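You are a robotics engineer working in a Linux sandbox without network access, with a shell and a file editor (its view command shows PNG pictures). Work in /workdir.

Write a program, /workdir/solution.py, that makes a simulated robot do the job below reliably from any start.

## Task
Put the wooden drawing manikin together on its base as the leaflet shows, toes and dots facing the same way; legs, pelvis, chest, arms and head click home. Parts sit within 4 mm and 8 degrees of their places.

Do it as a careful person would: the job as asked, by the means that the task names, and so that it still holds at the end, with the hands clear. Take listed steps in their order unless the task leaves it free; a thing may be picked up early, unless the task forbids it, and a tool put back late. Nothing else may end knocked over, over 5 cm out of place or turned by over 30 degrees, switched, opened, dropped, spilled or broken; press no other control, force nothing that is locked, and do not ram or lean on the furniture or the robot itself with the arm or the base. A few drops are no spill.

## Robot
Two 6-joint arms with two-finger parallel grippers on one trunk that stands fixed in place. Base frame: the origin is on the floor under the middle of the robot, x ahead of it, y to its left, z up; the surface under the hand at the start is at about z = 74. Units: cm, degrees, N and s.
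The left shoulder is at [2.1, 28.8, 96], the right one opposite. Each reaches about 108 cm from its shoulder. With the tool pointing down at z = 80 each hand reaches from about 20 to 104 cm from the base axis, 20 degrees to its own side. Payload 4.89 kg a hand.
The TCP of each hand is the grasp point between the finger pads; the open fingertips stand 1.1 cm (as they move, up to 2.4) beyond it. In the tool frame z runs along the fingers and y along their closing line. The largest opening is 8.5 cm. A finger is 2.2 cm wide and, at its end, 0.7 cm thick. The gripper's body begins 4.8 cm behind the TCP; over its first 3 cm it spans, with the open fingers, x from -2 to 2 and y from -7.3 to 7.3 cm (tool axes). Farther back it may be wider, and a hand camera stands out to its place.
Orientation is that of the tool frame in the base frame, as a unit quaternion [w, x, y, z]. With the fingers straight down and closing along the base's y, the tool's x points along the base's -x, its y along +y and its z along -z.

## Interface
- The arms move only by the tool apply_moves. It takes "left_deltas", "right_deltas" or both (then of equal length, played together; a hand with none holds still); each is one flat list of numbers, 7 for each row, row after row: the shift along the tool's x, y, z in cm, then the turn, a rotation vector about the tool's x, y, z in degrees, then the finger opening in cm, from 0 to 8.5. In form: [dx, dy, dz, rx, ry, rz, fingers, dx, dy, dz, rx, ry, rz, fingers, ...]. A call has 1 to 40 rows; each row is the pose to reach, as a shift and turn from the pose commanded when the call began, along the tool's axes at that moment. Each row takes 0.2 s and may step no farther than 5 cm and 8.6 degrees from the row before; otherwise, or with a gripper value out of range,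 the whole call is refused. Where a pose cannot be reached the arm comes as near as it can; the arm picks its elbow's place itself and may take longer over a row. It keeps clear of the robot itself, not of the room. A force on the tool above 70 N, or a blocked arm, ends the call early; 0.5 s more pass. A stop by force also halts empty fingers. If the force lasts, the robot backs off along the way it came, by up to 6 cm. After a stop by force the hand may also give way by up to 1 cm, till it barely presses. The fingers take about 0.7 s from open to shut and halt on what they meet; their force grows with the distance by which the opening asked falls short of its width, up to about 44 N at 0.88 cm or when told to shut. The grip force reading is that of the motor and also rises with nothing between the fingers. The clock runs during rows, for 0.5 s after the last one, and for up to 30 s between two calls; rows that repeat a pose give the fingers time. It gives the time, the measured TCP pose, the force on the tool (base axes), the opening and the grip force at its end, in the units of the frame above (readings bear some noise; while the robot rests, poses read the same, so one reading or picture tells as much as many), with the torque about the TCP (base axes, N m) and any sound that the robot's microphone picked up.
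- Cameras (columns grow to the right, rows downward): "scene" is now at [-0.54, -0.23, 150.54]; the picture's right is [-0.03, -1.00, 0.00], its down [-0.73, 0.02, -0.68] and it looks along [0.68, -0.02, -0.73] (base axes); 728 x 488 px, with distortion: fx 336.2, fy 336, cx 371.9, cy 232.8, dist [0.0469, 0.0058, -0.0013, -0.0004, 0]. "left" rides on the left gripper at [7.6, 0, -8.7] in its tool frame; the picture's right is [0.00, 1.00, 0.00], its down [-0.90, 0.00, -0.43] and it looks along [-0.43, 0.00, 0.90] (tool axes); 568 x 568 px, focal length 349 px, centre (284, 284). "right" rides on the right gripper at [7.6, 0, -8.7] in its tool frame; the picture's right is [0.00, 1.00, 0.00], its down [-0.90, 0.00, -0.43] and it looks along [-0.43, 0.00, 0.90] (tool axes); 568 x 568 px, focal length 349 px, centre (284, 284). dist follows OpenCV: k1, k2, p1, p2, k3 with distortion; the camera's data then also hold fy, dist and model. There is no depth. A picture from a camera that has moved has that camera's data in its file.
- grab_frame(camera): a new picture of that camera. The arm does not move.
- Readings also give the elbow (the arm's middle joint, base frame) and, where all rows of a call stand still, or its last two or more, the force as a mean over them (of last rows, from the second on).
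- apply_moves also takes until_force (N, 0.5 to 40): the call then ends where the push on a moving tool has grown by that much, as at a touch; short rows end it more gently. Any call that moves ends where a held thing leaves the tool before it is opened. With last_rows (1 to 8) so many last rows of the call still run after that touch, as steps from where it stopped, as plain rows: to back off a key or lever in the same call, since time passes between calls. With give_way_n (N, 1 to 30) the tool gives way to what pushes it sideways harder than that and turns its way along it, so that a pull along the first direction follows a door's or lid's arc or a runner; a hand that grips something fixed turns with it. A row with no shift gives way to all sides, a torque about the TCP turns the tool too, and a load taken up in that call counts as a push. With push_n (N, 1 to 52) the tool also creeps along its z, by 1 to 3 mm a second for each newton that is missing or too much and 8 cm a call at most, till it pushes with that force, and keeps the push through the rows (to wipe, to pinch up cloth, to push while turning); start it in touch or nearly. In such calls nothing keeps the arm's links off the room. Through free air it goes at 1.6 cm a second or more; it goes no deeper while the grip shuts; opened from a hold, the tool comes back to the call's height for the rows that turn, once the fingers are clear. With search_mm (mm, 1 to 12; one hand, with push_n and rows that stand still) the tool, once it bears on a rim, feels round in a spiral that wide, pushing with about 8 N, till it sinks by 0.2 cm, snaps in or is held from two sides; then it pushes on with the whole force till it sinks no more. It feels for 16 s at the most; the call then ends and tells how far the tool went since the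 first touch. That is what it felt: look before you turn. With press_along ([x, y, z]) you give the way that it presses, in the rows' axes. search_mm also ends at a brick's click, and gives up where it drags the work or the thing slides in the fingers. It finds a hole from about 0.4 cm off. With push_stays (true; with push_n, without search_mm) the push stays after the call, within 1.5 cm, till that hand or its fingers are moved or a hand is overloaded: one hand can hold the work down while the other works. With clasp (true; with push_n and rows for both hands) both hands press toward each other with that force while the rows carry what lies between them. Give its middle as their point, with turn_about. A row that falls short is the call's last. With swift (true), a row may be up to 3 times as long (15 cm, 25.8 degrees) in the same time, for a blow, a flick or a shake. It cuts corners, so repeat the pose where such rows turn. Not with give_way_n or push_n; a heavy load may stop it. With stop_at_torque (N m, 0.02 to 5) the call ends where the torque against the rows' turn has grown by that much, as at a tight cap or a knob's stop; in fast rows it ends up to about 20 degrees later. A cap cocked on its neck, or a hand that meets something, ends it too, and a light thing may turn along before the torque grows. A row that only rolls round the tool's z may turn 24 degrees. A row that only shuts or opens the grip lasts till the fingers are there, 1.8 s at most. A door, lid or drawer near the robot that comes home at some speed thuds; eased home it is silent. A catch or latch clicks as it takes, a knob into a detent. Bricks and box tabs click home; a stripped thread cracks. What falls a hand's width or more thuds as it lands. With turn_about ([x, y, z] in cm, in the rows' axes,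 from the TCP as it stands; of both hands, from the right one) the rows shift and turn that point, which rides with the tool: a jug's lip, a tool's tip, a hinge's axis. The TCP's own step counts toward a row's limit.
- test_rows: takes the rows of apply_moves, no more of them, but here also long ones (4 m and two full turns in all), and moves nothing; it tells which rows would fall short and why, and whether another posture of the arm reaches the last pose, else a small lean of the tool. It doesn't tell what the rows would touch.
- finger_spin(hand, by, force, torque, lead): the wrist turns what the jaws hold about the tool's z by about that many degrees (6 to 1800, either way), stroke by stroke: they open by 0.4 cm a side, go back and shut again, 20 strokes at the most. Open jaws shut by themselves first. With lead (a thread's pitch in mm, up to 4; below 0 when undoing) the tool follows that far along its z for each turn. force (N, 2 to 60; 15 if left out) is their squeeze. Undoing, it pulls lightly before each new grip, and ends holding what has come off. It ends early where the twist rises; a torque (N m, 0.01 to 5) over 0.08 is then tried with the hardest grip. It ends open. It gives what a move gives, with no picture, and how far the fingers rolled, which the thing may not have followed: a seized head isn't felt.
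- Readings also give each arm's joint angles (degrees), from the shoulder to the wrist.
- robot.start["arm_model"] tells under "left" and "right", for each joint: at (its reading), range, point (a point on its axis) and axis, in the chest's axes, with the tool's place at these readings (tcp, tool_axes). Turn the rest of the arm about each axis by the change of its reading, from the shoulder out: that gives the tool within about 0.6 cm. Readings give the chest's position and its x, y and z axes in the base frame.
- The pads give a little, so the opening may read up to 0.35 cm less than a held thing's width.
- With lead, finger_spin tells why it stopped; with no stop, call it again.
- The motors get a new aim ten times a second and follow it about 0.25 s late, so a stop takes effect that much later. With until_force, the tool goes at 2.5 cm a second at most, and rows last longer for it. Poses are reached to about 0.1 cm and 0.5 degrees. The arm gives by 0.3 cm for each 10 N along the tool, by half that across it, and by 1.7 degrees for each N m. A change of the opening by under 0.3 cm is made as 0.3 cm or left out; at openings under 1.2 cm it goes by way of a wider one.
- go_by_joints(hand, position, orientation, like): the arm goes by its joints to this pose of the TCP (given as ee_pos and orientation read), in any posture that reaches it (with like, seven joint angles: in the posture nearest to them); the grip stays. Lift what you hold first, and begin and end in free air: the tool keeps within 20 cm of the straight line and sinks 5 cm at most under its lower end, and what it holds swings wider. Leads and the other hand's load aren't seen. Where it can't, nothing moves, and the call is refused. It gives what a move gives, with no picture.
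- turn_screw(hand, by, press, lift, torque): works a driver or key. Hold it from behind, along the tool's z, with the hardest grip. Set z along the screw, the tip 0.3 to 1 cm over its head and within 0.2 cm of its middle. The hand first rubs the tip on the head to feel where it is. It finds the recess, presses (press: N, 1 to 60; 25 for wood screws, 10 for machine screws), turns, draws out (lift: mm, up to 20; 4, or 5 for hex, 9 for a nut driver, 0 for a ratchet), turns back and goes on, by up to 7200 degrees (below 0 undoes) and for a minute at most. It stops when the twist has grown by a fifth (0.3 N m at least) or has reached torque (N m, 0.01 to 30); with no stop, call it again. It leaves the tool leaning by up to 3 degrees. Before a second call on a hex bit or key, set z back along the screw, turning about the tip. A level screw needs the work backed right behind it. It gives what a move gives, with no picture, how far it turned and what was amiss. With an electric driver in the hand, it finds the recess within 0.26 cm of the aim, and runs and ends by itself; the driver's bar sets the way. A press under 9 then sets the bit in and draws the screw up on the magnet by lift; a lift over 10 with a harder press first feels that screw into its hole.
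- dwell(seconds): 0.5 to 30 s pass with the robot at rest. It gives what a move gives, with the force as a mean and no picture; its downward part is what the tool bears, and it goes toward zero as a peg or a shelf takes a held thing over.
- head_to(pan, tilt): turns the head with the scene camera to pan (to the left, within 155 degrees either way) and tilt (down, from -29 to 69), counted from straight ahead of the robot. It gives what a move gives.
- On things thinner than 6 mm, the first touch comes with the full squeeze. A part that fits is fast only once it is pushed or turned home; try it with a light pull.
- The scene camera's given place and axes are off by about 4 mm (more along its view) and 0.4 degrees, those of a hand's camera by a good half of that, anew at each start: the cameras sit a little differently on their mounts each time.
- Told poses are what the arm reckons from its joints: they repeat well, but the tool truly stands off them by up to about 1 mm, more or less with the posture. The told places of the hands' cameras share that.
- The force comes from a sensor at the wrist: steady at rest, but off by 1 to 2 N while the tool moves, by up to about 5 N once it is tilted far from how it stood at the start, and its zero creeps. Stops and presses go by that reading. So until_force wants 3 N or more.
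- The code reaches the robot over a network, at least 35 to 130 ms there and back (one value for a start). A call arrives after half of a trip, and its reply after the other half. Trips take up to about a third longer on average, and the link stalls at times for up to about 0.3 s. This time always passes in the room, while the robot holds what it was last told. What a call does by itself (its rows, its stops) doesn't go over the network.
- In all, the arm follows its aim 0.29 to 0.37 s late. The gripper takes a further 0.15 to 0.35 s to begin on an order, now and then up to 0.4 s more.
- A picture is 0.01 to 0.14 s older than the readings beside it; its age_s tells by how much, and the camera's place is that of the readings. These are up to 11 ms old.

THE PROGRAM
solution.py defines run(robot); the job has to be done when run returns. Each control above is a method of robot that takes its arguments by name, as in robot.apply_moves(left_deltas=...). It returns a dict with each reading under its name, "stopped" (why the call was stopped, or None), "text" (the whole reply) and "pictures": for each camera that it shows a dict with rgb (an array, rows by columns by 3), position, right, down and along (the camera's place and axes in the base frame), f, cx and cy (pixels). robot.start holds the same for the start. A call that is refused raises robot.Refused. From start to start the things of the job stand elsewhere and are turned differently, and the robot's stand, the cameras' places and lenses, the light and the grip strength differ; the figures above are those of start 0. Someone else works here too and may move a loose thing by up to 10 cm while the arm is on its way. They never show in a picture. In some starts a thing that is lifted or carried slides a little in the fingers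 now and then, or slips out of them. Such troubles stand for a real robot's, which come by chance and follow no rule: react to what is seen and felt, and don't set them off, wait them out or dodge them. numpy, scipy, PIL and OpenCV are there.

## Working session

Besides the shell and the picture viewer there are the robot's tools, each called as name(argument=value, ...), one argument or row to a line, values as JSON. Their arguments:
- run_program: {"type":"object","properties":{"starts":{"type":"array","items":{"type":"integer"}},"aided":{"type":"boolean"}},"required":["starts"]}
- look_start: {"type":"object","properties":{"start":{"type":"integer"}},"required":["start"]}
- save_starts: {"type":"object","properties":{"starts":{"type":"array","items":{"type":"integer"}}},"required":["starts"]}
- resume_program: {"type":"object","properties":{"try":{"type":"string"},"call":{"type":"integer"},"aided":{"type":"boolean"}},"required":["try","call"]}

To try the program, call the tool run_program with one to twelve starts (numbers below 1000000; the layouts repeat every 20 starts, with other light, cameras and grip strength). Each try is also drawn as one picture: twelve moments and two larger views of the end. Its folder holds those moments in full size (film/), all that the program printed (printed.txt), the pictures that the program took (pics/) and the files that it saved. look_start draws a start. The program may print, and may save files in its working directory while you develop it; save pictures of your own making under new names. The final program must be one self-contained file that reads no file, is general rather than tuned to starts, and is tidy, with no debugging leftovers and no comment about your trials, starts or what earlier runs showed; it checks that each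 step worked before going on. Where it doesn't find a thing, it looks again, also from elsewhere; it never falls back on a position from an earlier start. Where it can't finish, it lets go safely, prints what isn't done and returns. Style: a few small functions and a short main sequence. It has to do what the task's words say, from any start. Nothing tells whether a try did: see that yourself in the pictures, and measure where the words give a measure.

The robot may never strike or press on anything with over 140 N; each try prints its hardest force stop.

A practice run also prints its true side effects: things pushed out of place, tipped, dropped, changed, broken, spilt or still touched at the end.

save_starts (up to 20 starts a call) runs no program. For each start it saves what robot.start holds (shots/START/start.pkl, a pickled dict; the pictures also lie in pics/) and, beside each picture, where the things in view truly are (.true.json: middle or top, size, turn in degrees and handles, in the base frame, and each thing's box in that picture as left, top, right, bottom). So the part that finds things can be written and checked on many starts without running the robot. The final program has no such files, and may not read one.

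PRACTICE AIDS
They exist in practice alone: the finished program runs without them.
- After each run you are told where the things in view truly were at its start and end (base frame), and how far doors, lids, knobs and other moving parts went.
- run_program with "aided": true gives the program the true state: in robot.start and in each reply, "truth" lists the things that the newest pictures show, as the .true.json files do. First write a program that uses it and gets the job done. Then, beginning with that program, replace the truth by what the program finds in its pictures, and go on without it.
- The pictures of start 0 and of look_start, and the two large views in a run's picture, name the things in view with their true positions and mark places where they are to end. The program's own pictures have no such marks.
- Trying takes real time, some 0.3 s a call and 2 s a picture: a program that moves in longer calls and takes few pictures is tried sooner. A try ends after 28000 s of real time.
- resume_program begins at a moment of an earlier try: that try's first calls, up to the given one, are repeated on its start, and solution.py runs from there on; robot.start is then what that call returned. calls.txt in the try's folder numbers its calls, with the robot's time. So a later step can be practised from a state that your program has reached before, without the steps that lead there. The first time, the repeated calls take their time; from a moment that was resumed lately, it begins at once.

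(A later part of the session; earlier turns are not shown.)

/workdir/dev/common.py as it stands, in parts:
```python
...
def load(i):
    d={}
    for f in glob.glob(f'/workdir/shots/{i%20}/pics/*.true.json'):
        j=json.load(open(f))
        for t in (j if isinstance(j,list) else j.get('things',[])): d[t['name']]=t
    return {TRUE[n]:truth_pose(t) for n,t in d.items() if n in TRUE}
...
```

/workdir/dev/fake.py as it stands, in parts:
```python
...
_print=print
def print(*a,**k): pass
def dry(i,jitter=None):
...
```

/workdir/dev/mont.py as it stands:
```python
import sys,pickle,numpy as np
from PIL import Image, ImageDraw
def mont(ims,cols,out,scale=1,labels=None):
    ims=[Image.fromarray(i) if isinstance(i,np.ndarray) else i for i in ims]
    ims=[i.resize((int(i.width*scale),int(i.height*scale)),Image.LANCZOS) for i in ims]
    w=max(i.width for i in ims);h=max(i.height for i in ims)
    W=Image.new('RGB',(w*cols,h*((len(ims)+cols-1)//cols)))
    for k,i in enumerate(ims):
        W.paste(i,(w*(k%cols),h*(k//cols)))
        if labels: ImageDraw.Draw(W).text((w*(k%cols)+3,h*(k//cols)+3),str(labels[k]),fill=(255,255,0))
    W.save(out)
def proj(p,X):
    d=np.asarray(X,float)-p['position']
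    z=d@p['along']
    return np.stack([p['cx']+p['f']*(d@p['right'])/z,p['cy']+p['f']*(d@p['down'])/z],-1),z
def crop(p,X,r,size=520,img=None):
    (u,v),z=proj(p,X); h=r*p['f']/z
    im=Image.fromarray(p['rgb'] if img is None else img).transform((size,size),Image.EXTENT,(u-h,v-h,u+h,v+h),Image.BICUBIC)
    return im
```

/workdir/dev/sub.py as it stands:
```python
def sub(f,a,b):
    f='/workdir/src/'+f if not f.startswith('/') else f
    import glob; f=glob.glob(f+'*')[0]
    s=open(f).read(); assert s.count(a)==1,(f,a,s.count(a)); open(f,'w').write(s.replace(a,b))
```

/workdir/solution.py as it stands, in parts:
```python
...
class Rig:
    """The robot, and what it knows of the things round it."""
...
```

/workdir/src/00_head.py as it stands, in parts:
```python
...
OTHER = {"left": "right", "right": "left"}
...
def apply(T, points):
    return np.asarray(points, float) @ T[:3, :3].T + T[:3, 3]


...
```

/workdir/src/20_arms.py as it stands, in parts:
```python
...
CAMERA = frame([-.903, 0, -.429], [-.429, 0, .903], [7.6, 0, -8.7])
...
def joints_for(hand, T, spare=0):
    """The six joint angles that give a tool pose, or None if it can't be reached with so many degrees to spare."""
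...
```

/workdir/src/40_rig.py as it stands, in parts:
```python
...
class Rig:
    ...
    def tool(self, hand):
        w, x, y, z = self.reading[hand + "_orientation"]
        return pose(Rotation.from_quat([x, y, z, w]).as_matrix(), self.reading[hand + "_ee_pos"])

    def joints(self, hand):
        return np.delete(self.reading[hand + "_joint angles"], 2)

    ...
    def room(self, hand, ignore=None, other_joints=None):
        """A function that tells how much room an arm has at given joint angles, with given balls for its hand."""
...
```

```bash
cd /workdir && cat src/70_steps.py; cat dev/dbg.py dev/e5.py dev/fake.py dev/mk.sh dev/resume.py dev/ms.py dev/sub.py dev/common.py
```

```text
# ---------------------------------------------------------------- looking over the table

SURVEY = [(68, 33, 88), (68, 8, 88), (86, 10, 72), (82, 36, 72)]


def most_certain(sightings, least):
    """The poses of the parts, from the best of the sightings that don't contradict each other."""
    found = {}
    for certainty, body in sorted(sightings, key=lambda sighting: -sighting[0]):
        middle = apply(body.at, body.part.middle)
        if certainty > least and all(norm(middle - apply(at, p.middle)) > 2.5 for p, at in found.items()):
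            found.setdefault(body.part, body.at)
    return found


def map_leaflets(views):
    """Points that fill the room over and behind the white sheets in these views."""
    cells = np.array(list(product(range(70, 135, 2), range(-70, 110, 2), [TABLE])))
    votes = 0
    for view in views:
        pixels = view.pixels(cells)
        seen = view.inside(pixels) & ~pick_out(cover(view, view.fingers, grow=5), pixels)
        votes = votes + seen * (pick_out(paper_mask(view), pixels) - .4)
    return np.vstack([cells[votes > .5] + [h / 4, 0, h] for h in range(0, 30, 2)])


def survey(rig, bearing=0):
    """Looks over the whole table for the base and for the parts that are not on it yet."""
    views = []
    for hand, (x, y, dip) in product(SIDE, SURVEY):
        rig.park(OTHER[hand])
        with suppress(Trouble):
            views.append(rig.view_of(hand, [x, y * SIDE[hand], TABLE], (42, 50), ALL_ROUND + bearing, (dip, dip - 15)))
    wanted = [part for part in ORDER if part not in rig.built]
    rig.loose = most_certain([s for view in views for s in sight_parts(view, wanted, rig.built)], .45)
    base = most_certain([s for view in views for s in sight_base(view, rig.built)], .55).get(BASE)
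    if base is not None:
        moved = base @ inv(rig.built.get(BASE, base))
        rig.built = {BASE: base, **{part: moved @ at for part, at in rig.built.items()}}
    debug("survey", views, [Body(p, at) for p, at in {**rig.loose, **rig.built}.items()])
    if rig.work_area is None:
        rig.leaflets = map_leaflets(views)
    things = {**rig.loose, **rig.built}
    missing = [part.name for part in [BASE] + ORDER if part not in things]
    if missing:
        raise Trouble("not seen: " + ", ".join(missing))
    if rig.work_area is None:
        rig.work_area = Delaunay(np.vstack([apply(at, part.skin[::9])[:, :2] for part, at in things.items()]))


def close_views(rig, target):
    """Two views of a spot on the table from close by."""
    for hand in sorted(SIDE, key=lambda h: -SIDE[h] * target[1]):
        rig.park(OTHER[hand])
        with suppress(Trouble):
            first = rig.view_of(hand, target, (25, 32, 42), ALL_ROUND, (82, 70, 58))
            aside = heading(first.camera[:3, 2]) - SIDE[hand] * np.array([60, -60, 90, -90, 120, -120, 30, -30])
            return [first, rig.view_of(hand, target, (25, 32, 42), aside, (62, 50))]
    raise Trouble("no camera can get close")


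def examine(rig, part):
    """Makes sure from close by which way a loose part lies, and where."""
    if part not in rig.loose:
        raise Trouble(f"the {part.name} has not been seen")
    views = close_views(rig, apply(rig.loose[part], part.middle))
    sightings = [s for view in views for s in sight_parts(view, [p for p in ORDER if p not in rig.built], rig.built)]
    bodies = [Body(part, body.at, (1, 1, .5, 5, 5, 15)) for _, body in sightings if body.part is part]
    for body in bodies:
        fit([body] + [Body(p, at, STANDING) for p, at in rig.built.items()], views)
    debug("examine", views, bodies)
    best = max(bodies, key=lambda body: body.match, default=None)
    if best is None or best.match < .6:
        raise Trouble(f"the {part.name} is not where it was")
    rig.loose.update({**most_certain(sightings, .8), part: best.at})


# ---------------------------------------------------------------- handling loose parts

def track_held(rig, hand, views):
    """Finds how the held part sits in the fingers and how the figure stands, and returns the part's pose."""
    part, in_hand = rig.held[hand]
    slides = [np.eye(4)] + [turn(Y, a) for a in (10, -10, 20, -20)] + [shift(v) for v in (X, -X, UP)]
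    for slide in slides:
        held = Body(part, rig.tool(hand) @ slide @ in_hand)
        standing = [Body(p, at, STANDING) for p, at in rig.built.items()]
        fit([held] + standing, views)
        debug("held", views, [held] + standing)
        if held.match > .45:
            rig.held[hand] = part, inv(rig.tool(hand)) @ held.at
            return held.at, standing
    raise Trouble(f"the {part.name} has shifted in the fingers")


def take(rig, hand, part, at):
    rig.set_fingers(hand, 0)
    if rig.opening(hand) < 1:
        raise Trouble(f"the fingers missed the {part.name}")
    rig.held[hand] = part, inv(rig.tool(hand)) @ at


def pick_up(rig, part, way, width):
    """Takes a loose part by the planned grip, after a last look from just above it."""
    hand = way.hand
    rig.park(OTHER[hand])
    rig.set_fingers(hand, width + 2)
    rig.travel(hand, shift(4 * UP) @ rig.loose[part] @ way.hold)
    body, view = Body(part, rig.loose[part], (1, 1, .05, 1, 1, 10)), rig.look(hand)
    fit([body] + [Body(p, at, STANDING) for p, at in rig.built.items()], [view])
    debug("before grip", [view], [body])
    if body.match < .55:
        raise Trouble(f"the {part.name} is not where it was")
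    rig.loose[part] = body.at
    tool = body.at @ way.hold
    rig.glide(hand, shift(3.5 * UP) @ tool)
    if not rig.glide(hand, tool, step=.5, until_force=5):
        if rig.tool(hand)[2, 3] > tool[2, 3] + .4:
            raise Trouble(f"the fingers met something beside the {part.name}")
        rig.nudge(hand, .3 * UP)
    take(rig, hand, part, body.at)
    say(rig, hand, "gripped")
    del rig.loose[part]
    rig.nudge(hand, 5 * UP, step=.7)
    track_held(rig, hand, [rig.look(hand)])


def put_down(rig, hand, at):
    part, in_hand = rig.held[hand]
    rig.travel(hand, shift(3 * UP) @ at @ inv(in_hand))
    rig.nudge(hand, -3.1 * UP, step=.3, until_force=3)
    rig.loose[rig.held.pop(hand)[0]] = rig.tool(hand) @ in_hand
    rig.set_fingers(hand, rig.opening(hand) + 2)
    rig.nudge(hand, 5 * UP)


def move_aside(rig, part, is_good=None, keep_clear=()):
    """Moves a loose part to a free spot, to one that passes the test if there is any."""
    at, width, rooms = rig.loose[part], part.grip.width, {hand: rig.room(hand, part) for hand in SIDE}
    ways = list(reachable(rooms, [Way(hand, hold, None) for hold in part_holds(part, at) for hand in SIDE], at, width))
    spots = free_spots(rig, part, at, keep_clear) if ways else []
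    for new in itertools.chain(filter(is_good, spots) if is_good else [], spots):
        for way in reachable(rooms, ways, new, width):
            pick_up(rig, part, way, width)
            return put_down(rig, way.hand, new)
    raise Trouble(f"the {part.name} can't be moved to a better spot")


def hand_over(rig, part, giver, taker, meeting):
    """Picks a leg up by its thigh, and takes its shin from the far side with the other hand."""
    pick_up(rig, part, giver, THIGH.width)
    rig.travel(giver.hand, meeting @ inv(rig.held[giver.hand][1]))
    at, _ = track_held(rig, giver.hand, [rig.look(giver.hand)])
    rig.set_fingers(taker.hand, part.grip.width + 2.5)
    rig.travel(taker.hand, at @ shift(-9 * X) @ taker.hold)
    at, _ = track_held(rig, giver.hand, [rig.look(taker.hand)])
    if not rig.glide(taker.hand, at @ taker.hold, step=.5, until_force=5):
        rig.nudge(taker.hand, -8 * at[:3, 0])
        raise Trouble("the hands touched")
    take(rig, taker.hand, part, at)
    say(rig, taker.hand, "took")
    del rig.held[giver.hand]
    rig.set_fingers(giver.hand, THIGH.width + 2.5)
    rig.nudge(giver.hand, 8 * at[:3, 0])
    rig.park(giver.hand)
    track_held(rig, taker.hand, [rig.look(taker.hand)])


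def fetch(rig, part):
    """Gets a part into a hand by a grip with which it can be put on, and returns that way."""
    for _ in range(3):
        examine(rig, part)
        at, rooms = rig.loose[part], {hand: rig.room(hand, part) for hand in SIDE}
        if part is BENT_LEG and at[2, 0] > 0:
            givers = [Way(hand, hold, None) for hold in holds(at, THIGH, TABLE) for hand in SIDE]
            takers = ways_home(rig, part, shift(TABLE * UP) @ part.rests[1])
            for giver, taker in product(reachable(rooms, givers, at, THIGH.width), takers):
                for meeting in meetings(rig, part, giver, taker) if giver.hand != taker.hand else []:
                    hand_over(rig, part, giver, taker, meeting)
                    return taker
            move_aside(rig, part)
        else:
            ways = ways_home(rig, part, at)
            for way in reachable(rooms, ways, at, part.grip.width):
                pick_up(rig, part, way, part.grip.width)
                return way
            move_aside(rig, part, lambda new: any(reachable(rooms, ways[:4], new, part.grip.width + 1)))
    raise Trouble(f"no grip was found for the {part.name}")


# ---------------------------------------------------------------- the base

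def slide_base(rig, goal):
    """Slides and turns the base toward the goal, as far as one grip allows."""
    track, rooms = base_track(rig.built[BASE], goal), {hand: rig.room(hand, BASE) for hand in SIDE}

    def stroke(way):
        return len(list(takewhile(lambda T: can_work(way.hand, rooms[way.hand], T @ way.hold, 5, 4 * UP), track)))

    way = max((Way(hand, hold, None) for hold in base_holds() for hand in SIDE), key=lambda w: stroke(w) * -w.hold[2, 2])
    hand, count = way.hand, stroke(way)
    if count < 2:
        raise Trouble("the base is out of reach")
    rig.park(OTHER[hand])
    rig.set_fingers(hand, 5)
    rig.travel(hand, shift(4 * UP) @ track[0] @ way.hold)
    at = check_base(rig, hand)
    rig.glide(hand, shift(2 * UP) @ at @ way.hold)
    if not rig.nudge(hand, -2 * UP, step=.3, until_force=4):
        rig.nudge(hand, .2 * UP)
    rig.set_fingers(hand, 3.5)
    say(rig, hand, "base gripped")
    if rig.opening(hand) > 3.7:
        rig.play(hand, [T @ way.hold for T in base_track(at, goal)[:count]], until_force=15)
    rig.built[BASE] = rig.tool(hand) @ inv(way.hold)
    rig.set_fingers(hand, 5)
    rig.nudge(hand, 4 * UP, step=.7)
    check_base(rig, hand)


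def check_base(rig, hand):
    x, y = rig.built[BASE][:2, 3]
    base = Body(BASE, shift([x, y, TABLE]) @ turn(UP, heading(rig.built[BASE][:3, 0])), (1, 1, .2, .01, .01, 10))
    view = rig.look(hand)
    fit([base], [view])
    debug("base", [view], [base])
    if base.match < .5:
        raise Trouble("the base is not where it was")
    rig.built[BASE] = base.at
    return base.at


def place_base(rig):
    """Brings the base to where both hands can work on the figure, after clearing its way."""
    goal = base_goal(rig)
    for part in in_the_way(rig, goal):
        examine(rig, part)
        move_aside(rig, part, keep_clear=[(BASE, T) for T in base_track(rig.built[BASE], goal)])
    for _ in range(5):
        if np.all(apart(rig.built[BASE], goal) < [1.5, 5]):
            return
        slide_base(rig, goal)
    raise Trouble("the base did not follow the hand")


def calibrate(rig):
    """Measures how the hands' cameras sit on their mounts, from views round the base."""
    for hand in SIDE:
        rig.park(OTHER[hand])
        views = [rig.view_of(hand, rig.built[BASE][:3, 3] + UP, (17, 21, 26), ALL_ROUND + bearing * SIDE[hand], (dip, dip + 12))
                 for bearing, dip in ((70, 70), (0, 85), (-55, 32), (-150, 45))]
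        base = Body(BASE, rig.built[BASE], (.5, .5, .3, .01, .01, 5))
        error = fit([base], views, mount_spread=.25)
        debug("calibrate", views, [base], error)
        if base.match < .5:
            raise Trouble("the base is not where it was")
        rig.mount_error[hand], rig.built[BASE] = rig.mount_error[hand] @ error, base.at


# ---------------------------------------------------------------- putting a part on

def line_up(rig, way):
    """Brings the held part just over its joint, by what both cameras show."""
    part = rig.held[way.hand][0]
    for _ in range(5):
        at, standing = track_held(rig, way.hand, [rig.look(hand) for hand in SIDE])
        if min(body.match for body in standing if body.part in BEARERS[part]) < .4:
            raise Trouble("the figure is not where it was")
        rig.built.update({body.part: body.at for body in standing if body.match > .4})
        goal = shift((part.entry + .3) * UP) @ home_of(rig, part) @ way.spin
        miss = apart(goal @ part.joint, at @ part.joint)
        print("   off", tw(inv(goal @ part.joint) @ at @ part.joint))
        tool = goal @ inv(rig.held[way.hand][1])
        if rig.room(way.hand)(joints_for(way.hand, shift(-part.entry * UP) @ tool), hand_balls(part.grip.width)) < 0:
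            raise Trouble(f"the {part.name} sits badly in the fingers")
        if miss[0] > .3:
            rig.glide(way.hand, shift(.5 * UP) @ tool, step=.3)
        rig.glide(way.hand, tool, step=.3)
        if np.all(miss < [.12, 1.5]):
            return
    raise Trouble(f"the {part.name} could not be lined up")


def put_on(rig, part):
    """Fetches a part, stands it over its place, presses it home and lets go."""
    way = fetch(rig, part)
    hand, home = way.hand, home_of(rig, part)
    hover = shift([1.5 * np.sign(part.place[0, 3]), 0, part.entry + HOVER])
    rig.travel(hand, home @ hover @ way.spin @ inv(rig.held[hand][1]))
    across = [heading(rig.tool(hand)[:3, 2]) + s * a for a in (90, 110, 70, 130, 50, 150) for s in (SIDE[hand], -SIDE[hand])]
    rig.view_of(OTHER[hand], (home @ part.joint)[:3, 3] + part.entry * UP, (22, 26, 32), across, (28, 38, 18, 48))
    line_up(rig, way)
    ladder(rig, hand, part)
    rig.built[rig.held.pop(hand)[0]] = home_of(rig, part)
    rig.set_fingers(hand, rig.opening(hand) + .9)
    rig.nudge(hand, -6 * rig.tool(hand)[:3, 2], step=.6)
    bodies = {p: Body(p, at, (.3, .3, .3, 3, 3, 5)) for p, at in rig.built.items()}
    views = [rig.look(h) for h in SIDE]
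    fit(list(bodies.values()), views, (8, 5, 3, 2, 2))
    debug("left", views, list(bodies.values())[::-1])
    print("   sits", tw(inv(bodies[BASE].at @ part.place) @ bodies[part].at))
    rig.park(OTHER[hand])


# ======== dev only
import pickle, time
np.set_printoptions(suppress=True, precision=3, linewidth=160)
TRUE = {'manikin base': BASE, 'straight leg': STRAIGHT_LEG, 'bent leg': BENT_LEG, 'pelvis block': PELVIS, 'waist ball': WAIST, 'chest block': CHEST,
        'straight arm': STRAIGHT_ARM, 'bent arm': BENT_ARM, 'manikin head': HEAD}
def truth_pose(t):
    n = t['name']; ti = t['tilt']
    R = turn(UP, t['yaw']) @ (turn(Y, ti) if n == 'straight leg' else turn(Y, -ti) if n == 'bent leg' else turn(X, -ti) if 'arm' in n else turn(X, ti))
    return shift(t['centre']) @ R @ shift(-TRUE[n].middle)
def overlay(view, bodies, size=568, zoom=True):
    rows = outline(view, bodies)
    if not len(rows): return cv2.resize(view.rgb.astype(np.uint8), (size, size))
    q = view.pixels(rows[:, :3]); off = edge_offsets(view, rows, 2)
    lo, hi = (q.min(0), q.max(0)) if zoom else (np.zeros(2), np.full(2, 528.)); c = (lo + hi) / 2; s = size / ((hi - lo).max() + 40)
    im = cv2.warpAffine(view.rgb.astype(np.uint8), np.array([[s, 0, size / 2 - s * c[0]], [0, s, size / 2 - s * c[1]]]), (size, size), flags=cv2.INTER_CUBIC)
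    for _, f in view.fingers:
        h = cv2.convexHull(view.pixels(f).astype(np.float32))[:, 0]
        cv2.polylines(im, [np.round((h - c) * s + size / 2).astype(np.int32)], True, (0, 120, 255))
    for p, o in zip(q, off): cv2.circle(im, tuple(int(x) for x in np.round((p - c) * s + size / 2)), 1, (0, 255, 0) if abs(o) < 1.5 else (255, 0, 0), -1)
    return im
def tw(T):
    v = untwist(T); return '[%.2f %.2f %.2f | %.1f %.1f %.1f]' % (*v[:3], *np.degrees(v[3:]))
def truth(rig, cam='scene'):
    return {TRUE[t['name']]: t for t in rig.robot.grab_frame(camera=cam)['truth'] if t['name'] in TRUE}
def say(rig, hand, tag=''):
    r = rig.reading
    print(tag, 't', r['time_s'], rig.tool(hand)[:3, 3], 'F', r[hand + '_contact_force'], 'T', r[hand + '_wrist_torque'], 'w', rig.opening(hand), 'g', r[hand + '_grasp_force'], 'stop', (r['stopped'] or '')[:18], {k: v for k, v in r.items() if 'sound' in k or 'heard' in k})
LOG = []
def debug(tag, views, bodies, extra=None):
    n = len(LOG)
    print(n, tag, *[f"{b.part.name} m={b.match:.2f} d={tw(inv(b.guess) @ b.at @ b.pivot)}" for b in bodies[:1]], *[f"{b.match:.2f}" for b in bodies[1:]], '' if extra is None else tw(extra))
    LOG.append(tag)
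    pickle.dump(dict(tag=tag, views=[dict(vars(v), rgb=v.rgb.astype(np.uint8)) for v in views], bodies=[(b.part.name, b.guess @ inv(b.pivot), b.at) for b in bodies]), open(f'd{n:03d}.pkl', 'wb'))
    cv2.imwrite(f'd{n:03d}.jpg', np.hstack([overlay(v, bodies, 500) for v in views])[..., ::-1])
def ladder(rig, hand, part):
    z = rig.tool(hand)[:3, 2]; way = -UP - z * z[2]; way /= -way[2]
    def height(): return (rig.tool(hand) @ rig.held[hand][1])[2, 3] - home_of(rig, part)[2, 3]
    say(rig, hand, 'lined')
    rig.nudge(hand, -(part.entry + .8) * UP, step=.1, until_force=4); say(rig, hand, f'touch h={height():.2f}')
    for f in (8, 10, 12, 14, 16, 18, 20, 24) if part is not WAIST else (6,):
        rig.nudge(hand, (.3 + f * .055) * way, step=.07, until_force=f); say(rig, hand, f'press {f} h={height():.2f}')
        if rig.reading.get('heard'): break
def checkpoint(rig, tag):
    name = lambda d: {p.name: v for p, v in d.items()}
    print('=====', tag, 'robot time', rig.reading['time_s'], 'cpu', round(time.process_time()))
    pickle.dump(dict(t=rig.reading['time_s'], loose=name(rig.loose), built=name(rig.built), mount_error=rig.mount_error, leaflets=rig.leaflets, asked=rig.asked,
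                     work=None if rig.work_area is None else rig.work_area.points), open(f'ck_{tag.replace(" ", "_")}.pkl', 'wb'))
def restore(rig):
    if 'STATE' not in globals(): return False
    import base64
    s = pickle.loads(base64.b64decode(STATE)); P = {p.name: p for p in TRUE.values()}
    rig.loose = {P[n]: v for n, v in s['loose'].items()}; rig.built = {P[n]: v for n, v in s['built'].items()}
    rig.mount_error, rig.leaflets, rig.asked, rig.work_area = s['mount_error'], s['leaflets'], s['asked'], Delaunay(s['work'])
    return True
def run(robot):
    rig = Rig(robot)
    if not restore(rig):
        survey(rig); checkpoint(rig, 'survey'); place_base(rig); calibrate(rig)
    for part in ORDER:
        if part in rig.built: continue
        checkpoint(rig, part.name); put_on(rig, part)
    for h in SIDE: rig.park(h)
# dry run of the whole plan with a perfect kinematic robot and perfect vision
exec(open('/workdir/dev/common.py').read())
import traceback
class Fake:
    class Refused(Exception): pass
    def __init__(s,i):
        s.start=pickle.load(open(f'/workdir/shots/{i}/start.pkl','rb')); s.r=dict(s.start); s.r['stopped']=None; s.T={h:mkrig(i).tool(h) for h in SIDE}; s.t=0; s.n=0; s.carry=[]
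    def apply_moves(s,**k):
        h='left' if 'left_deltas' in k else 'right'; rows=np.reshape(k[h+'_deltas'],(-1,7)); prev=T0=s.T[h]; s.n+=1
        for r in rows:
            T=T0@twist(np.r_[r[:3],np.radians(r[3:6])]); assert np.all(apart(prev,T)<[5,8.6]),apart(prev,T); prev=T; s.t+=.2
            if h in s.rig.held: p,ih=s.rig.held[h]; s.carry.append((p.name,*apply(T@ih,p.middle)))
        q=joints_for(h,T,-1); assert q is not None,'unreachable'
        s.T[h]=T; x,y,z,w=Rotation.from_matrix(T[:3,:3]).as_quat(); s.t+=.7
        s.r.update({h+'_ee_pos':T[:3,3],h+'_orientation':[w,x,y,z],h+'_joint angles':np.insert(q,2,0),h+'_gripper_width':4 if r[6]==3.5 else r[6] or s.width,'time_s':s.t}); return dict(s.r)
def debug(*a): pass
def say(*a): pass
class V:
    def __init__(s,c): s.camera=c
Rig.look=lambda s,h: V(s.tool(h)@CAMERA)
def fit(bodies,*a,**k):
    for b in bodies: b.match=1
    return np.eye(4)
def examine(rig,part): rig.robot.width=part.grip.width; close_views(rig,apply(rig.loose[part],part.middle))
def ladder(rig,hand,part): rig.nudge(hand,-(part.entry+.3)*UP)
def press_home(rig,way): line_up(rig,way); ladder(rig,way.hand,rig.held[way.hand][0])
OUT=[]
def wrap(n,f):
    g=globals()[n]
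    def w(*a,**k): OUT.append(f(*a)); return g(*a,**k)
    globals()[n]=w
short=lambda p:''.join(w[0] for w in p.name.split()).upper()
wrap('move_aside',lambda r,p,*a:'mv'+short(p)); wrap('slide_base',lambda *a:'slide')
def obs(rig,way):
    c=rig.tool(OTHER[way.hand])@CAMERA; p=rig.held[way.hand][0]; d=(home_of(rig,p)@p.joint)[:3,3]+p.entry*UP-c[:3,3]; z=rig.tool(way.hand)[:3,2]
    return '%s:%s%.0f(%.0f/%.0f/%.0f)'%(short(p),way.hand[0],np.degrees(np.arcsin(-z[2])),norm(d),(heading(d)-heading(z)+180)%360-180,np.degrees(np.arcsin(-unit(d)[2])))
wrap('line_up',obs)
LEAF={0:(106.9,12.9,-87),1:(112,30,-90),2:(108.8,17.1,-71),3:(107,30,-95),4:(110,20,-97),5:(105.2,10.4,-89),6:(105.5,14.6,-78),7:(108,22,-90),8:(115.8,-1.9,-94),9:(103.4,24.3,-108)}
_print=print
def print(*a,**k): pass
def dry(i,jitter=None):
    R=Fake(i); rig=R.rig=Rig(R); rig.loose=load(i); OUT.clear(); t=time.time()
    if jitter is not None:
        rng=np.random.default_rng(jitter)
        for p,at in rig.loose.items():
            c=apply(at,p.middle)*[1,1,0]; rig.loose[p]=shift(c)@turn(UP,rng.uniform(-180,180) if p in (BASE,PELVIS,CHEST,HEAD) else rng.uniform(-20,20))@shift(-c)@at
    rig.work_area=Delaunay(np.vstack([apply(at,p.skin[::9])[:,:2] for p,at in rig.loose.items()])); rig.built[BASE]=rig.loose.pop(BASE)
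    x,y,a=LEAF[i]; cells=apply(shift([x,y,74])@turn(UP,a+90),list(product(range(-9,20,2),range(-20,21,2),[0]))); rig.leaflets=np.vstack([cells+[h/4,0,h] for h in range(0,30,2)])
    try:
        for h in SIDE: rig.park(h)
        place_base(rig); calibrate(rig)
        for p in ORDER: put_on(rig,p)
        for h in SIDE: rig.park(h)
    except Exception as e: OUT.append('!!! %r '%e+'<'.join(f.name for f in traceback.extract_tb(e.__traceback__)[::-1][:5]))
    C=np.array([c[1:] for c in R.carry] or [[0,0,0]])
    _print(i,jitter,rig.built[BASE][:2,3].round(),'cpu',round(time.time()-t),'t',round(R.t),'n',R.n,'minx %.0f (edge %.0f) maxz %.0f'%(C[:,0].min(),rig.work_area.points[:,0].min(),C[:,2].max()),*OUT,flush=True)
    return R
if __name__=='__main__':
    for a in sys.argv[1:]: dry(*map(int,a.split(':')))
#!/bin/bash
cd /workdir; cat src/*.py "$@" > solution.py; python3 -m py_compile solution.py
# usage: resume.py RUN TAG  -> appends STATE to solution.py and prints the call number
import sys,glob,pickle,base64
d=glob.glob('/workdir/runs/'+sys.argv[1]+'*')[0]; b=open(f'{d}/ck_{sys.argv[2]}.pkl','rb').read(); t=pickle.loads(b)['t']
open('/workdir/solution.py','a').write('\nSTATE = %r\n'%base64.b64encode(b))
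print(d,[l for l in open(d+'/calls.txt') if l.split()[1]==str(t)])
import sys,glob
sys.path.insert(0,'/workdir/dev')
from PIL import Image
d=glob.glob('/workdir/runs/'+sys.argv[1]+'*')[0]; ims=[]
for a in sys.argv[2:]:
    for n in (range(int(a.split('-')[0]),int(a.split('-')[1])+1) if '-' in a else [int(a)]):
        im=Image.open(f'{d}/d{n:03d}.jpg'); h=im.height
        ims+=[(n,im.crop((k*h,0,k*h+h,h))) for k in range(im.width//h)]
from mont import mont
c=min(len(ims),4 if len(ims)>6 else 3)
mont([i for _,i in ims],c,'/workdir/pics/m.png',.75 if c==4 else 1,[n for n,_ in ims])
def sub(f,a,b):
    f='/workdir/src/'+f if not f.startswith('/') else f
    import glob; f=glob.glob(f+'*')[0]
    s=open(f).read(); assert s.count(a)==1,(f,a,s.count(a)); open(f,'w').write(s.replace(a,b))
import glob,sys,json
sys.path.insert(0,'/workdir/dev')
for f in sorted(glob.glob('/workdir/src/*.py'))+['/workdir/dev/dbg.py']: exec(compile(open(f).read(),f,'exec'))
from mont import mont
def load(i):
    d={}
    for f in glob.glob(f'/workdir/shots/{i%20}/pics/*.true.json'):
        j=json.load(open(f))
        for t in (j if isinstance(j,list) else j.get('things',[])): d[t['name']]=t
    return {TRUE[n]:truth_pose(t) for n,t in d.items() if n in TRUE}
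def mkview(d):
    v=View.__new__(View); v.__dict__.update(d); v.rgb=v.rgb.astype(np.float32); return v
def mkrig(i=5):
    class R: start=pickle.load(open(f'/workdir/shots/{i%20}/start.pkl','rb'))
    return Rig(R)
SURVEYS={int(f.split('start')[1].split('/')[0]):f for f in sorted(glob.glob('/workdir/runs/011_*/survey.pkl'))}
```

View /workdir/start0/pics/000_scene.png

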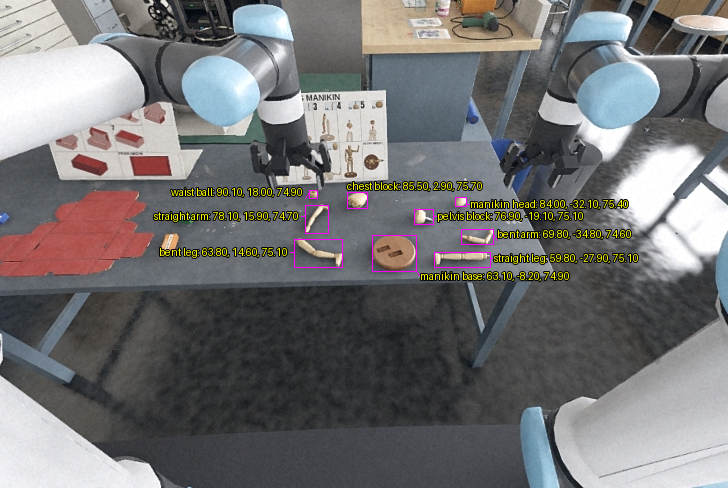

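```bash
cd /workdir && dev/mk.sh dev/dbg.py dev/e5.py && echo ok
```

```text
ok
```

run_program(
  starts=[0,25],
  aided=true,
)

```text
start 0: the program crashed; ended at 142 s after 55 calls; force stops 0; side effects: none; picture: runs/012_start0/film.png
truly, at the start (base frame, cm): manikin base middle [63.1, -8.2, 74.9], turned -161.0 degrees; waist ball middle [90.1, 18.0, 74.9], turned -12.0 degrees; straight leg middle [59.8, -27.9, 75.1], turned -92.0 degrees; bent leg middle [63.8, 14.6, 75.1], turned -106.0 degrees; pelvis block middle [76.9, -19.1, 75.1], turned -11.0 degrees; chest block middle [85.5, 2.9, 75.7], turned -131.0 degrees; straight arm middle [78.1, 15.9, 74.7], turned -107.0 degrees; bent arm middle [69.8, -34.8, 74.6], turned -110.0 degrees; manikin head middle [84.0, -32.1, 75.4], turned -139.0 degrees
truly, at the end (base frame, cm): manikin base middle [72.3, 8.5, 74.9], turned -18.0 degrees; waist ball middle [90.1, 18.0, 74.9], turned -12.0 degrees; straight leg middle [59.8, -27.9, 75.1], turned -92.0 degrees; bent leg middle [63.8, 14.6, 75.1], turned -106.0 degrees; pelvis block middle [76.9, -19.1, 75.1], turned -11.0 degrees; chest block middle [85.5, 2.9, 75.7], turned -131.0 degrees; straight arm middle [78.1, 15.9, 74.7], turned -107.0 degrees; bent arm middle [69.8, -34.8, 74.6], turned -110.0 degrees; manikin head middle [84.0, -32.1, 75.4], turned -139.0 degrees; crayon box middle [68.0, 58.5, 74.8], turned 7.0 degrees; red mailer right inner wall middle [68.7, 67.6, 74.1], turned to 0.0 degrees (shut 90.0, open 0.0); red mailer right front ear middle [61.1, 74.3, 74.1], turned to -0.0 degrees (shut 90.0, open 0.0); red mailer right wall top middle [68.7, 70.5, 74.1], turned to -0.0 degrees (shut 90.0, open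 0.0); nib box middle [79.0, 58.0, 74.8], turned -100.0 degrees; red mailer right outer wall middle [68.7, 73.5, 74.1], turned to -0.0 degrees (shut 90.0, open 0.0)
truly, parts that move: red mailer right inner wall turns from 90 (shut) to 0 (open) degrees: 0 at the start, 0 to 0 on the way, 0 at the end; red mailer right front ear turns from 90 (shut) to 0 (open) degrees: -0 at the start, -0 to -0 on the way, -0 at the end; red mailer right wall top turns from 90 (shut) to 0 (open) degrees: -0 at the start, -0 to -0 on the way, -0 at the end; red mailer right outer wall turns from 90 (shut) to 0 (open) degrees: -0 at the start, -0 to -0 on the way, -0 at the end
0 survey bent arm m=0.00 d=[-0.00 0.00 0.00 | 0.0 0.0 -0.0] 0.00 0.00 0.00 0.00 0.00 0.00 0.00 0.00 
===== survey robot time 25.2 cpu 39
1 base base m=0.98 d=[-0.14 0.33 -0.12 | -0.0 0.0 -0.1] 
base gripped t 71.2 [58.28 -9.7  77.23] F [0.0, 1.6, 2.6] T [-0.24, 0.02, -0.02] w 4.1 g 20.9 stop  {}
2 base base m=0.97 d=[0.28 0.00 -0.10 | -0.0 -0.0 -0.5] 
3 calibrate base m=0.92 d=[-0.19 0.19 0.18 | 0.0 0.0 -0.0] [0.27 0.14 -0.11 | -0.1 -0.0 0.0]
4 calibrate base m=0.53 d=[-0.08 -0.02 -0.26 | 0.0 0.0 0.1] [0.11 -0.05 0.09 | -0.1 -0.2 0.0]
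===== straight leg robot time 131.5 cpu 56
5 examine straight leg m=0.20 d=[-0.02 0.00 -0.00 | -0.1 -0.0 0.1] 0.33 
Traceback (most recent call last):
  File "solution.py", line 1146, in run
    checkpoint(rig, part.name); put_on(rig, part)
                                ~~~~~~^^^^^^^^^^^
  File "solution.py", line 1067, in put_on
    way = fetch(rig, part)
  File "solution.py", line 953, in fetch
    examine(rig, part)
    ~~~~~~~^^^^^^^^^^^
  File "solution.py", line 856, in examine
    raise Trouble(f"the {part.name} is not where it was")
<run_path>.Trouble: the straight leg is not where it was

start 25: the program crashed; ended at 165 s after 66 calls; force stops 0; side effects: none; picture: runs/012_start25/film.png
truly, at the start (base frame, cm): manikin base middle [70.4, -1.5, 74.9], turned 162.0 degrees; waist ball middle [89.0, -18.6, 74.9], turned -89.0 degrees; straight leg middle [59.4, -24.5, 75.1], turned -89.0 degrees; bent leg middle [66.2, 24.2, 75.1], turned -88.0 degrees; pelvis block middle [79.3, -16.0, 75.1], turned 147.0 degrees; chest block middle [87.4, 16.6, 75.7], turned 127.0 degrees; straight arm middle [85.6, 25.8, 74.7], turned -88.0 degrees; bent arm middle [67.3, -22.2, 74.6], turned -88.0 degrees; manikin head middle [86.3, -3.2, 75.4], turned -158.0 degrees
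truly, at the end (base frame, cm): manikin base middle [73.5, 2.1, 74.9], turned -18.0 degrees; waist ball middle [89.0, -18.6, 74.9], turned -89.0 degrees; straight leg middle [59.4, -24.5, 75.1], turned -89.0 degrees; bent leg middle [66.2, 24.2, 75.1], turned -88.0 degrees; pelvis block middle [79.3, -16.0, 75.1], turned 147.0 degrees; chest block middle [87.4, 16.6, 75.7], turned 127.0 degrees; straight arm middle [85.6, 25.8, 74.7], turned -88.0 degrees; bent arm middle [67.3, -22.2, 74.6], turned -88.0 degrees; manikin head middle [86.3, -3.2, 75.4], turned -158.0 degrees; crayon box middle [68.0, 63.5, 74.8], turned 7.0 degrees; red mailer right inner wall middle [68.7, 72.6, 74.1], turned to 0.0 degrees (shut 90.0, open 0.0); nib box middle [79.0, 63.0, 74.8], turned -100.0 degrees; red mailer right front ear middle [61.1, 79.3, 74.1], turned to -0.0 degrees (shut 90.0, open 0.0); red mailer right wall top middle [68.7, 75.5, 74.1], turned to -0.0 degrees (shut 90.0, open 0.0)
truly, parts that move: red mailer right inner wall turns from 90 (shut) to 0 (open) degrees: 0 at the start, 0 to 0 on the way, 0 at the end; red mailer right front ear turns from 90 (shut) to 0 (open) degrees: -0 at the start, -0 to -0 on the way, -0 at the end; red mailer right wall top turns from 90 (shut) to 0 (open) degrees: -0 at the start, -0 to -0 on the way, -0 at the end
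0 survey bent leg m=0.00 d=[0.00 0.00 -0.00 | -0.0 -0.0 -0.0] 0.00 0.00 0.00 0.00 0.00 0.00 0.00 0.00 
===== survey robot time 25.0 cpu 40
1 base base m=0.95 d=[0.21 -0.11 0.26 | -0.0 -0.0 0.3] 
base gripped t 70.3 [65.94 -0.36 77.49] F [-0.7, 0.1, -0.1] T [0.02, -0.01, 0.02] w 4.06 g 18.5 stop  {}
2 base base m=0.94 d=[0.06 0.02 0.20 | -0.0 0.0 -0.5] 
3 base base m=0.90 d=[-0.74 0.29 0.18 | -0.0 0.0 0.2] 
base gripped t 103.0 [70.04 -1.49 77.43] F [-0.6, 0.1, -0.2] T [-0.1, -0.02, -0.01] w 4.06 g 18.3 stop  {}
4 base base m=0.95 d=[0.53 -0.26 0.19 | -0.0 -0.0 -0.2] 
5 calibrate base m=0.84 d=[-0.06 0.30 -0.31 | 0.0 0.0 -0.0] [-0.05 0.08 0.41 | -0.2 0.1 0.2]
6 calibrate base m=0.90 d=[-0.00 0.08 0.22 | 0.0 0.0 0.1] [-0.08 0.05 -0.25 | 0.2 -0.0 0.0]
===== straight leg robot time 154.3 cpu 59
7 examine straight leg m=0.00 d=[-0.00 0.00 0.00 | 0.0 -0.0 0.0] 0.07 
Traceback (most recent call last):
  File "solution.py", line 1146, in run
    checkpoint(rig, part.name); put_on(rig, part)
                                ~~~~~~^^^^^^^^^^^
  File "solution.py", line 1067, in put_on
    way = fetch(rig, part)
  File "solution.py", line 953, in fetch
    examine(rig, part)
    ~~~~~~~^^^^^^^^^^^
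  File "solution.py", line 856, in examine
    raise Trouble(f"the {part.name} is not where it was")
<run_path>.Trouble: the straight leg is not where it was
```

```bash
cd /workdir && python3 dev/ms.py 012_start0 4 5
```

```text
(no output)
```

View /workdir/pics/m.png

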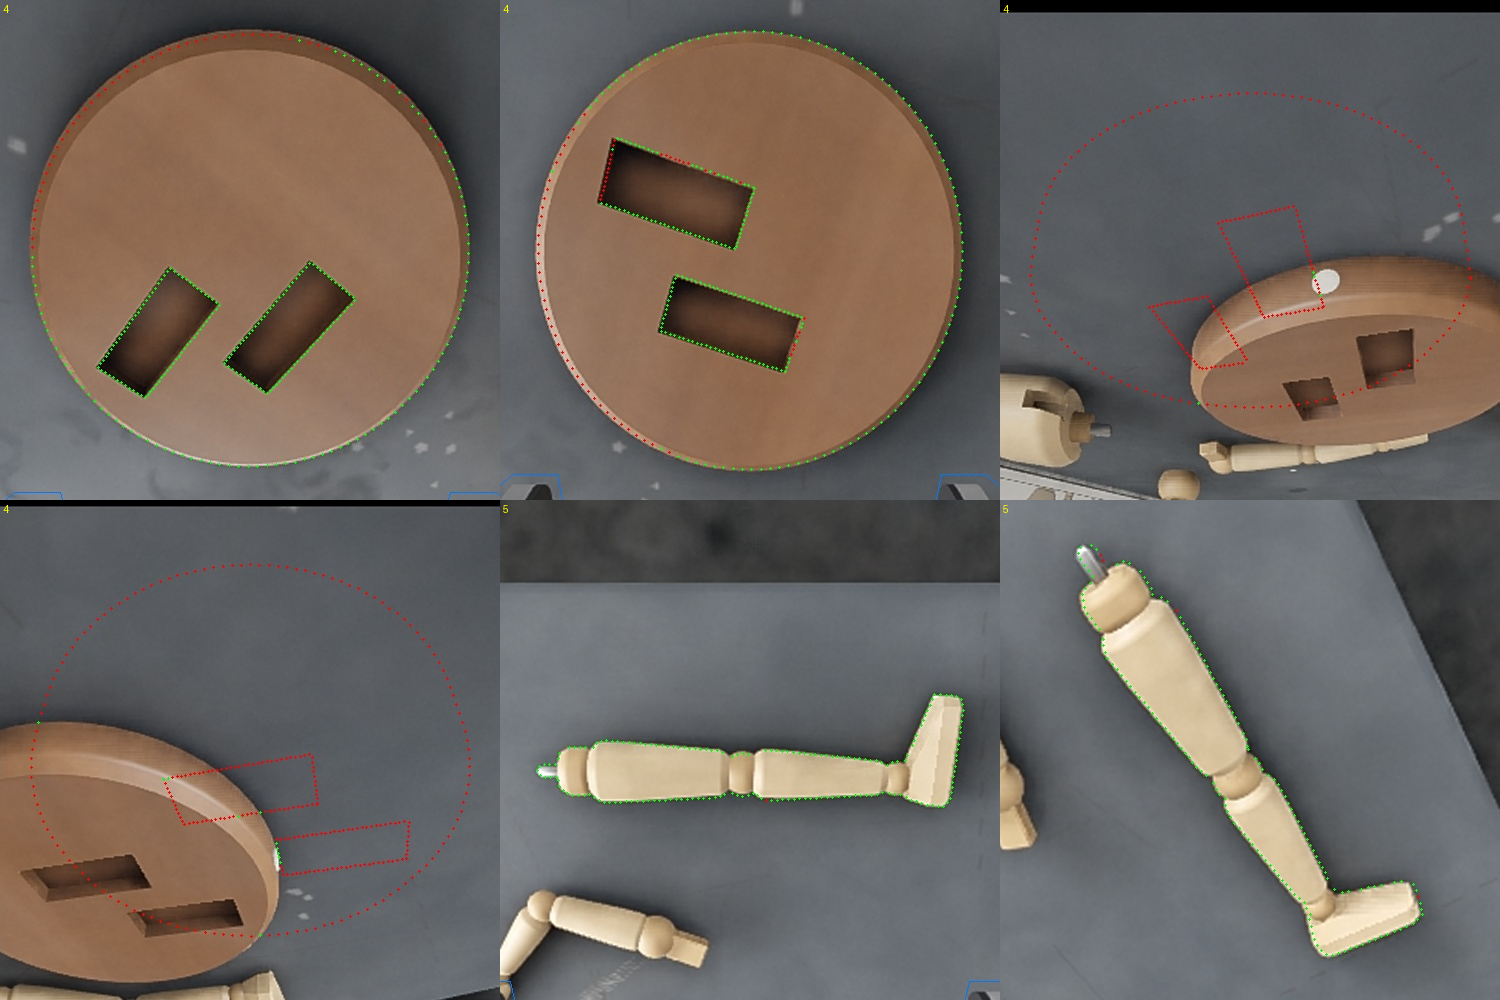

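```bash
cd /workdir && sed -n 36,56p runs/012_start0/calls.txt | cut -c1-200; ls runs/012_start0/pics | tail -30 | tr '\n' ' '; cat > /tmp/a.py <<'E'
exec(open('/workdir/dev/common.py').read())
for n in (3,4):
  d=pickle.load(open(f'/workdir/runs/012_start0/d00{n}.pkl','rb'))
  for v in d['views']:
    T=v['camera']@inv(CAMERA); print(n,v['camera'][:3,3],v['camera'][:3,2],T[:3,3],joints_for('left' if n==3 else 'right',T,-5))
E
python3 /tmp/a.py
```

```text
36 98.2 s grab_frame
37 102.5 s apply_moves
38 102.6 s grab_frame
39 107.4 s apply_moves
40 107.5 s grab_frame
41 113.3 s apply_moves
42 114.6 s apply_moves
43 119.0 s apply_moves
44 119.1 s grab_frame
45 122.5 s apply_moves
46 122.6 s grab_frame
47 126.6 s apply_moves
48 126.7 s grab_frame
49 131.5 s apply_moves
50 131.6 s grab_frame
51 137.5 s apply_moves
52 138.8 s apply_moves
53 138.9 s grab_frame
54 142.1 s apply_moves
55 142.2 s grab_frame
017_right.json 017_right.png 019_right.json 019_right.png 021_right.json 021_right.png 027_left.json 027_left.png 040_left.json 040_left.png 043_left.json 043_left.png 046_left.json 046_left.png 048_left.json 048_left.png 051_left.json 051_left.png 056_right.json 056_right.png 059_right.json 059_right.png 061_right.json 061_right.png 064_right.json 064_right.png 068_right.json 068_right.png 070_right.json 070_right.png 3 [71.18 -3.59 90.94] [ 0.189  0.51  -0.839] [74.181  4.553 83.316] [ 21.231  48.369  67.21  115.553  97.563  91.119]
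3 [71.7   1.87 91.87] [ 0.309  0.002 -0.951] [78.117  1.884 82.264] [19.071 59.15  46.09  98.193 87.749 18.836]
3 [64.93 13.72 83.96] [ 0.54  -0.775 -0.327] [71.534  4.266 83.284] [ 10.116  43.15  103.102 181.931  59.627 -34.862]
3 [83.67  7.93 86.96] [-0.734 -0.424 -0.53 ] [74.073  2.377 83.719] [  13.684   61.765   39.709   76.674   68.18  -141.081]
4 [71.08  7.44 91.11] [ 0.187 -0.51  -0.84 ] [74.064 -0.698 83.474] [ 23.848  51.006  61.783 112.265  97.464  93.708]
4 [71.67  2.   92.06] [ 0.307  0.002 -0.952] [78.064  2.026 82.439] [21.469 62.736 38.776 94.529 87.167 21.209]
4 [64.81 -9.78 84.19] [ 0.541  0.776 -0.323] [71.399 -0.312 83.561] [ 13.864  44.544 100.059 182.299  61.891 -31.612]
4 [83.43 -3.89 87.17] [-0.736  0.425 -0.527] [73.815  1.66  83.976] [  16.301   64.904   33.366   74.237   66.961 -138.643]
```

```bash
cd /workdir && for n in 048_left 061_right 064_right 068_right; do cat runs/012_start0/pics/$n.json | tr -d ' \n'; echo; done; python3 - <<'E'
import sys; sys.path.insert(0,'/workdir/dev')
from mont import mont
from PIL import Image
ns=['048_left','051_left','059_right','061_right','064_right','068_right']
mont([Image.open(f'/workdir/runs/012_start0/pics/{n}.png') for n in ns],3,'/workdir/pics/m.png',.8,ns)
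E
```

```text
{"position":[64.93,13.72,83.96],"right":[0.8196,0.5729,-0.0036],"down":[0.1901,-0.266,0.945],"along":[0.5404,-0.7753,-0.3269],"f":348.6,"cx":284.0,"cy":284.0,"age_s":0.032}
{"position":[64.81,-9.78,84.19],"right":[-0.8209,0.5711,-0.0031],"down":[0.1822,0.2669,0.9463],"along":[0.5413,0.7763,-0.3231],"f":348.6,"cx":284.0,"cy":284.0,"age_s":0.046}
{"position":[83.43,-3.89,87.17],"right":[-0.5001,-0.866,0.0008],"down":[-0.4557,0.264,0.8501],"along":[-0.7363,0.4248,-0.5266],"f":348.6,"cx":284.0,"cy":284.0,"age_s":0.045}
{"position":[56.29,-28.07,99.95],"right":[-0.002,1.0,-0.0022],"down":[0.9342,0.0027,0.3567],"along":[0.3567,-0.0014,-0.9342],"f":348.6,"cx":284.0,"cy":284.0,"age_s":0.055}
```

View /workdir/pics/m.png

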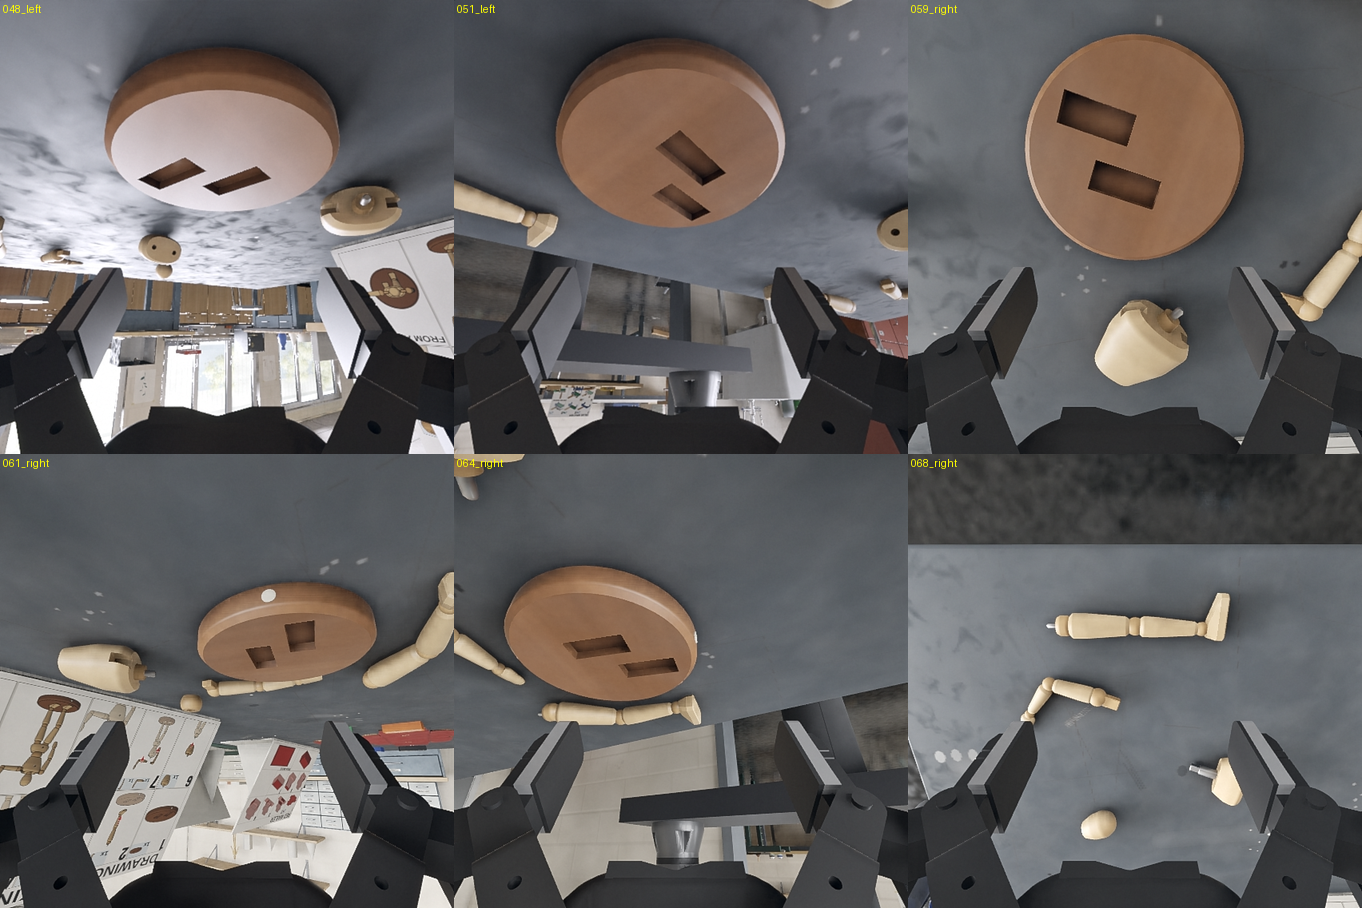

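```bash
cd /workdir && cat > /tmp/p.py <<'E'
import sys; sys.path.insert(0,'/workdir/dev')
from sub import sub
sub('30','''    floor = bodies[base[0]].at[2, 3] + 1.9 if base else 0
''','')
sub('30','''        seen &= (points[:, 2] > floor) | (k in base)
''','''        if base and k not in base:
            x, y, z = apply(inv(bodies[base[0]].at), points).T
            seen &= (z > 1.9) | (np.hypot(x, y) > 6.4)
''')
E
python3 /tmp/p.py; cat > /tmp/a.py <<'E'
__name__='x'
exec(open('/workdir/dev/fake.py').read())
old=Rig.travel
def travel(self,hand,goal):
    try: old(self,hand,goal)
    except Trouble:
        gap=self.room(hand,None,self.joints(OTHER[hand])); b=self.load(hand)
        _print('FAIL',hand,self.tool(hand)[:3,3],self.joints(hand).round(),'->',goal[:3,3],goal[:3,2],joints_for(hand,goal),gap(self.joints(hand),b),gap(joints_for(hand,goal),b)); raise
Rig.travel=travel
for i in (6,2): dry(i)
E
python3 /tmp/a.py
```

```text
FAIL right [ 50. -48. 104.] [-25.  -8. 112. 105.  90. -25.] -> [71.688 31.593 80.796] [ 0.284  0.498 -0.819] [ 37.241  69.351  44.394 146.54   77.025 160.789] 15.8 1.431578699709397
6 None [74.  6.] cpu 23 t 520 n 184 minx 61 (edge 60) maxz 109 slide SL:r46(22/-90/28) BL:r32(22/-90/18) mvP P:l24(22/90/28) WB:l50(22/110/18) C:l45(22/130/28) BA:r-4(22/-90/28) mvSA !!! Trouble('the right hand has no clear way') travel<travel<pick_up<fetch<put_on
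FAIL left [ 50.  48. 104.] [-25.  -8. 112. 105.  90. -25.] -> [83.119 -8.032 80.694] [-0.078 -0.638 -0.766] [ 14.706  66.518  45.697 118.635  50.433 100.018] 15.8 0.366133428855659
2 None [73.  2.] cpu 17 t 611 n 220 minx 54 (edge 63) maxz 109 slide SL:r46(22/-90/28) BL:r32(22/-90/18) mvP P:l24(22/90/28) WB:r50(22/-110/18) C:l45(22/130/28) BA:r-4(22/-90/28) mvSA SA:r37(22/-90/28) mvH !!! Trouble('the left hand has no clear way') travel<travel<pick_up<fetch<put_on
```

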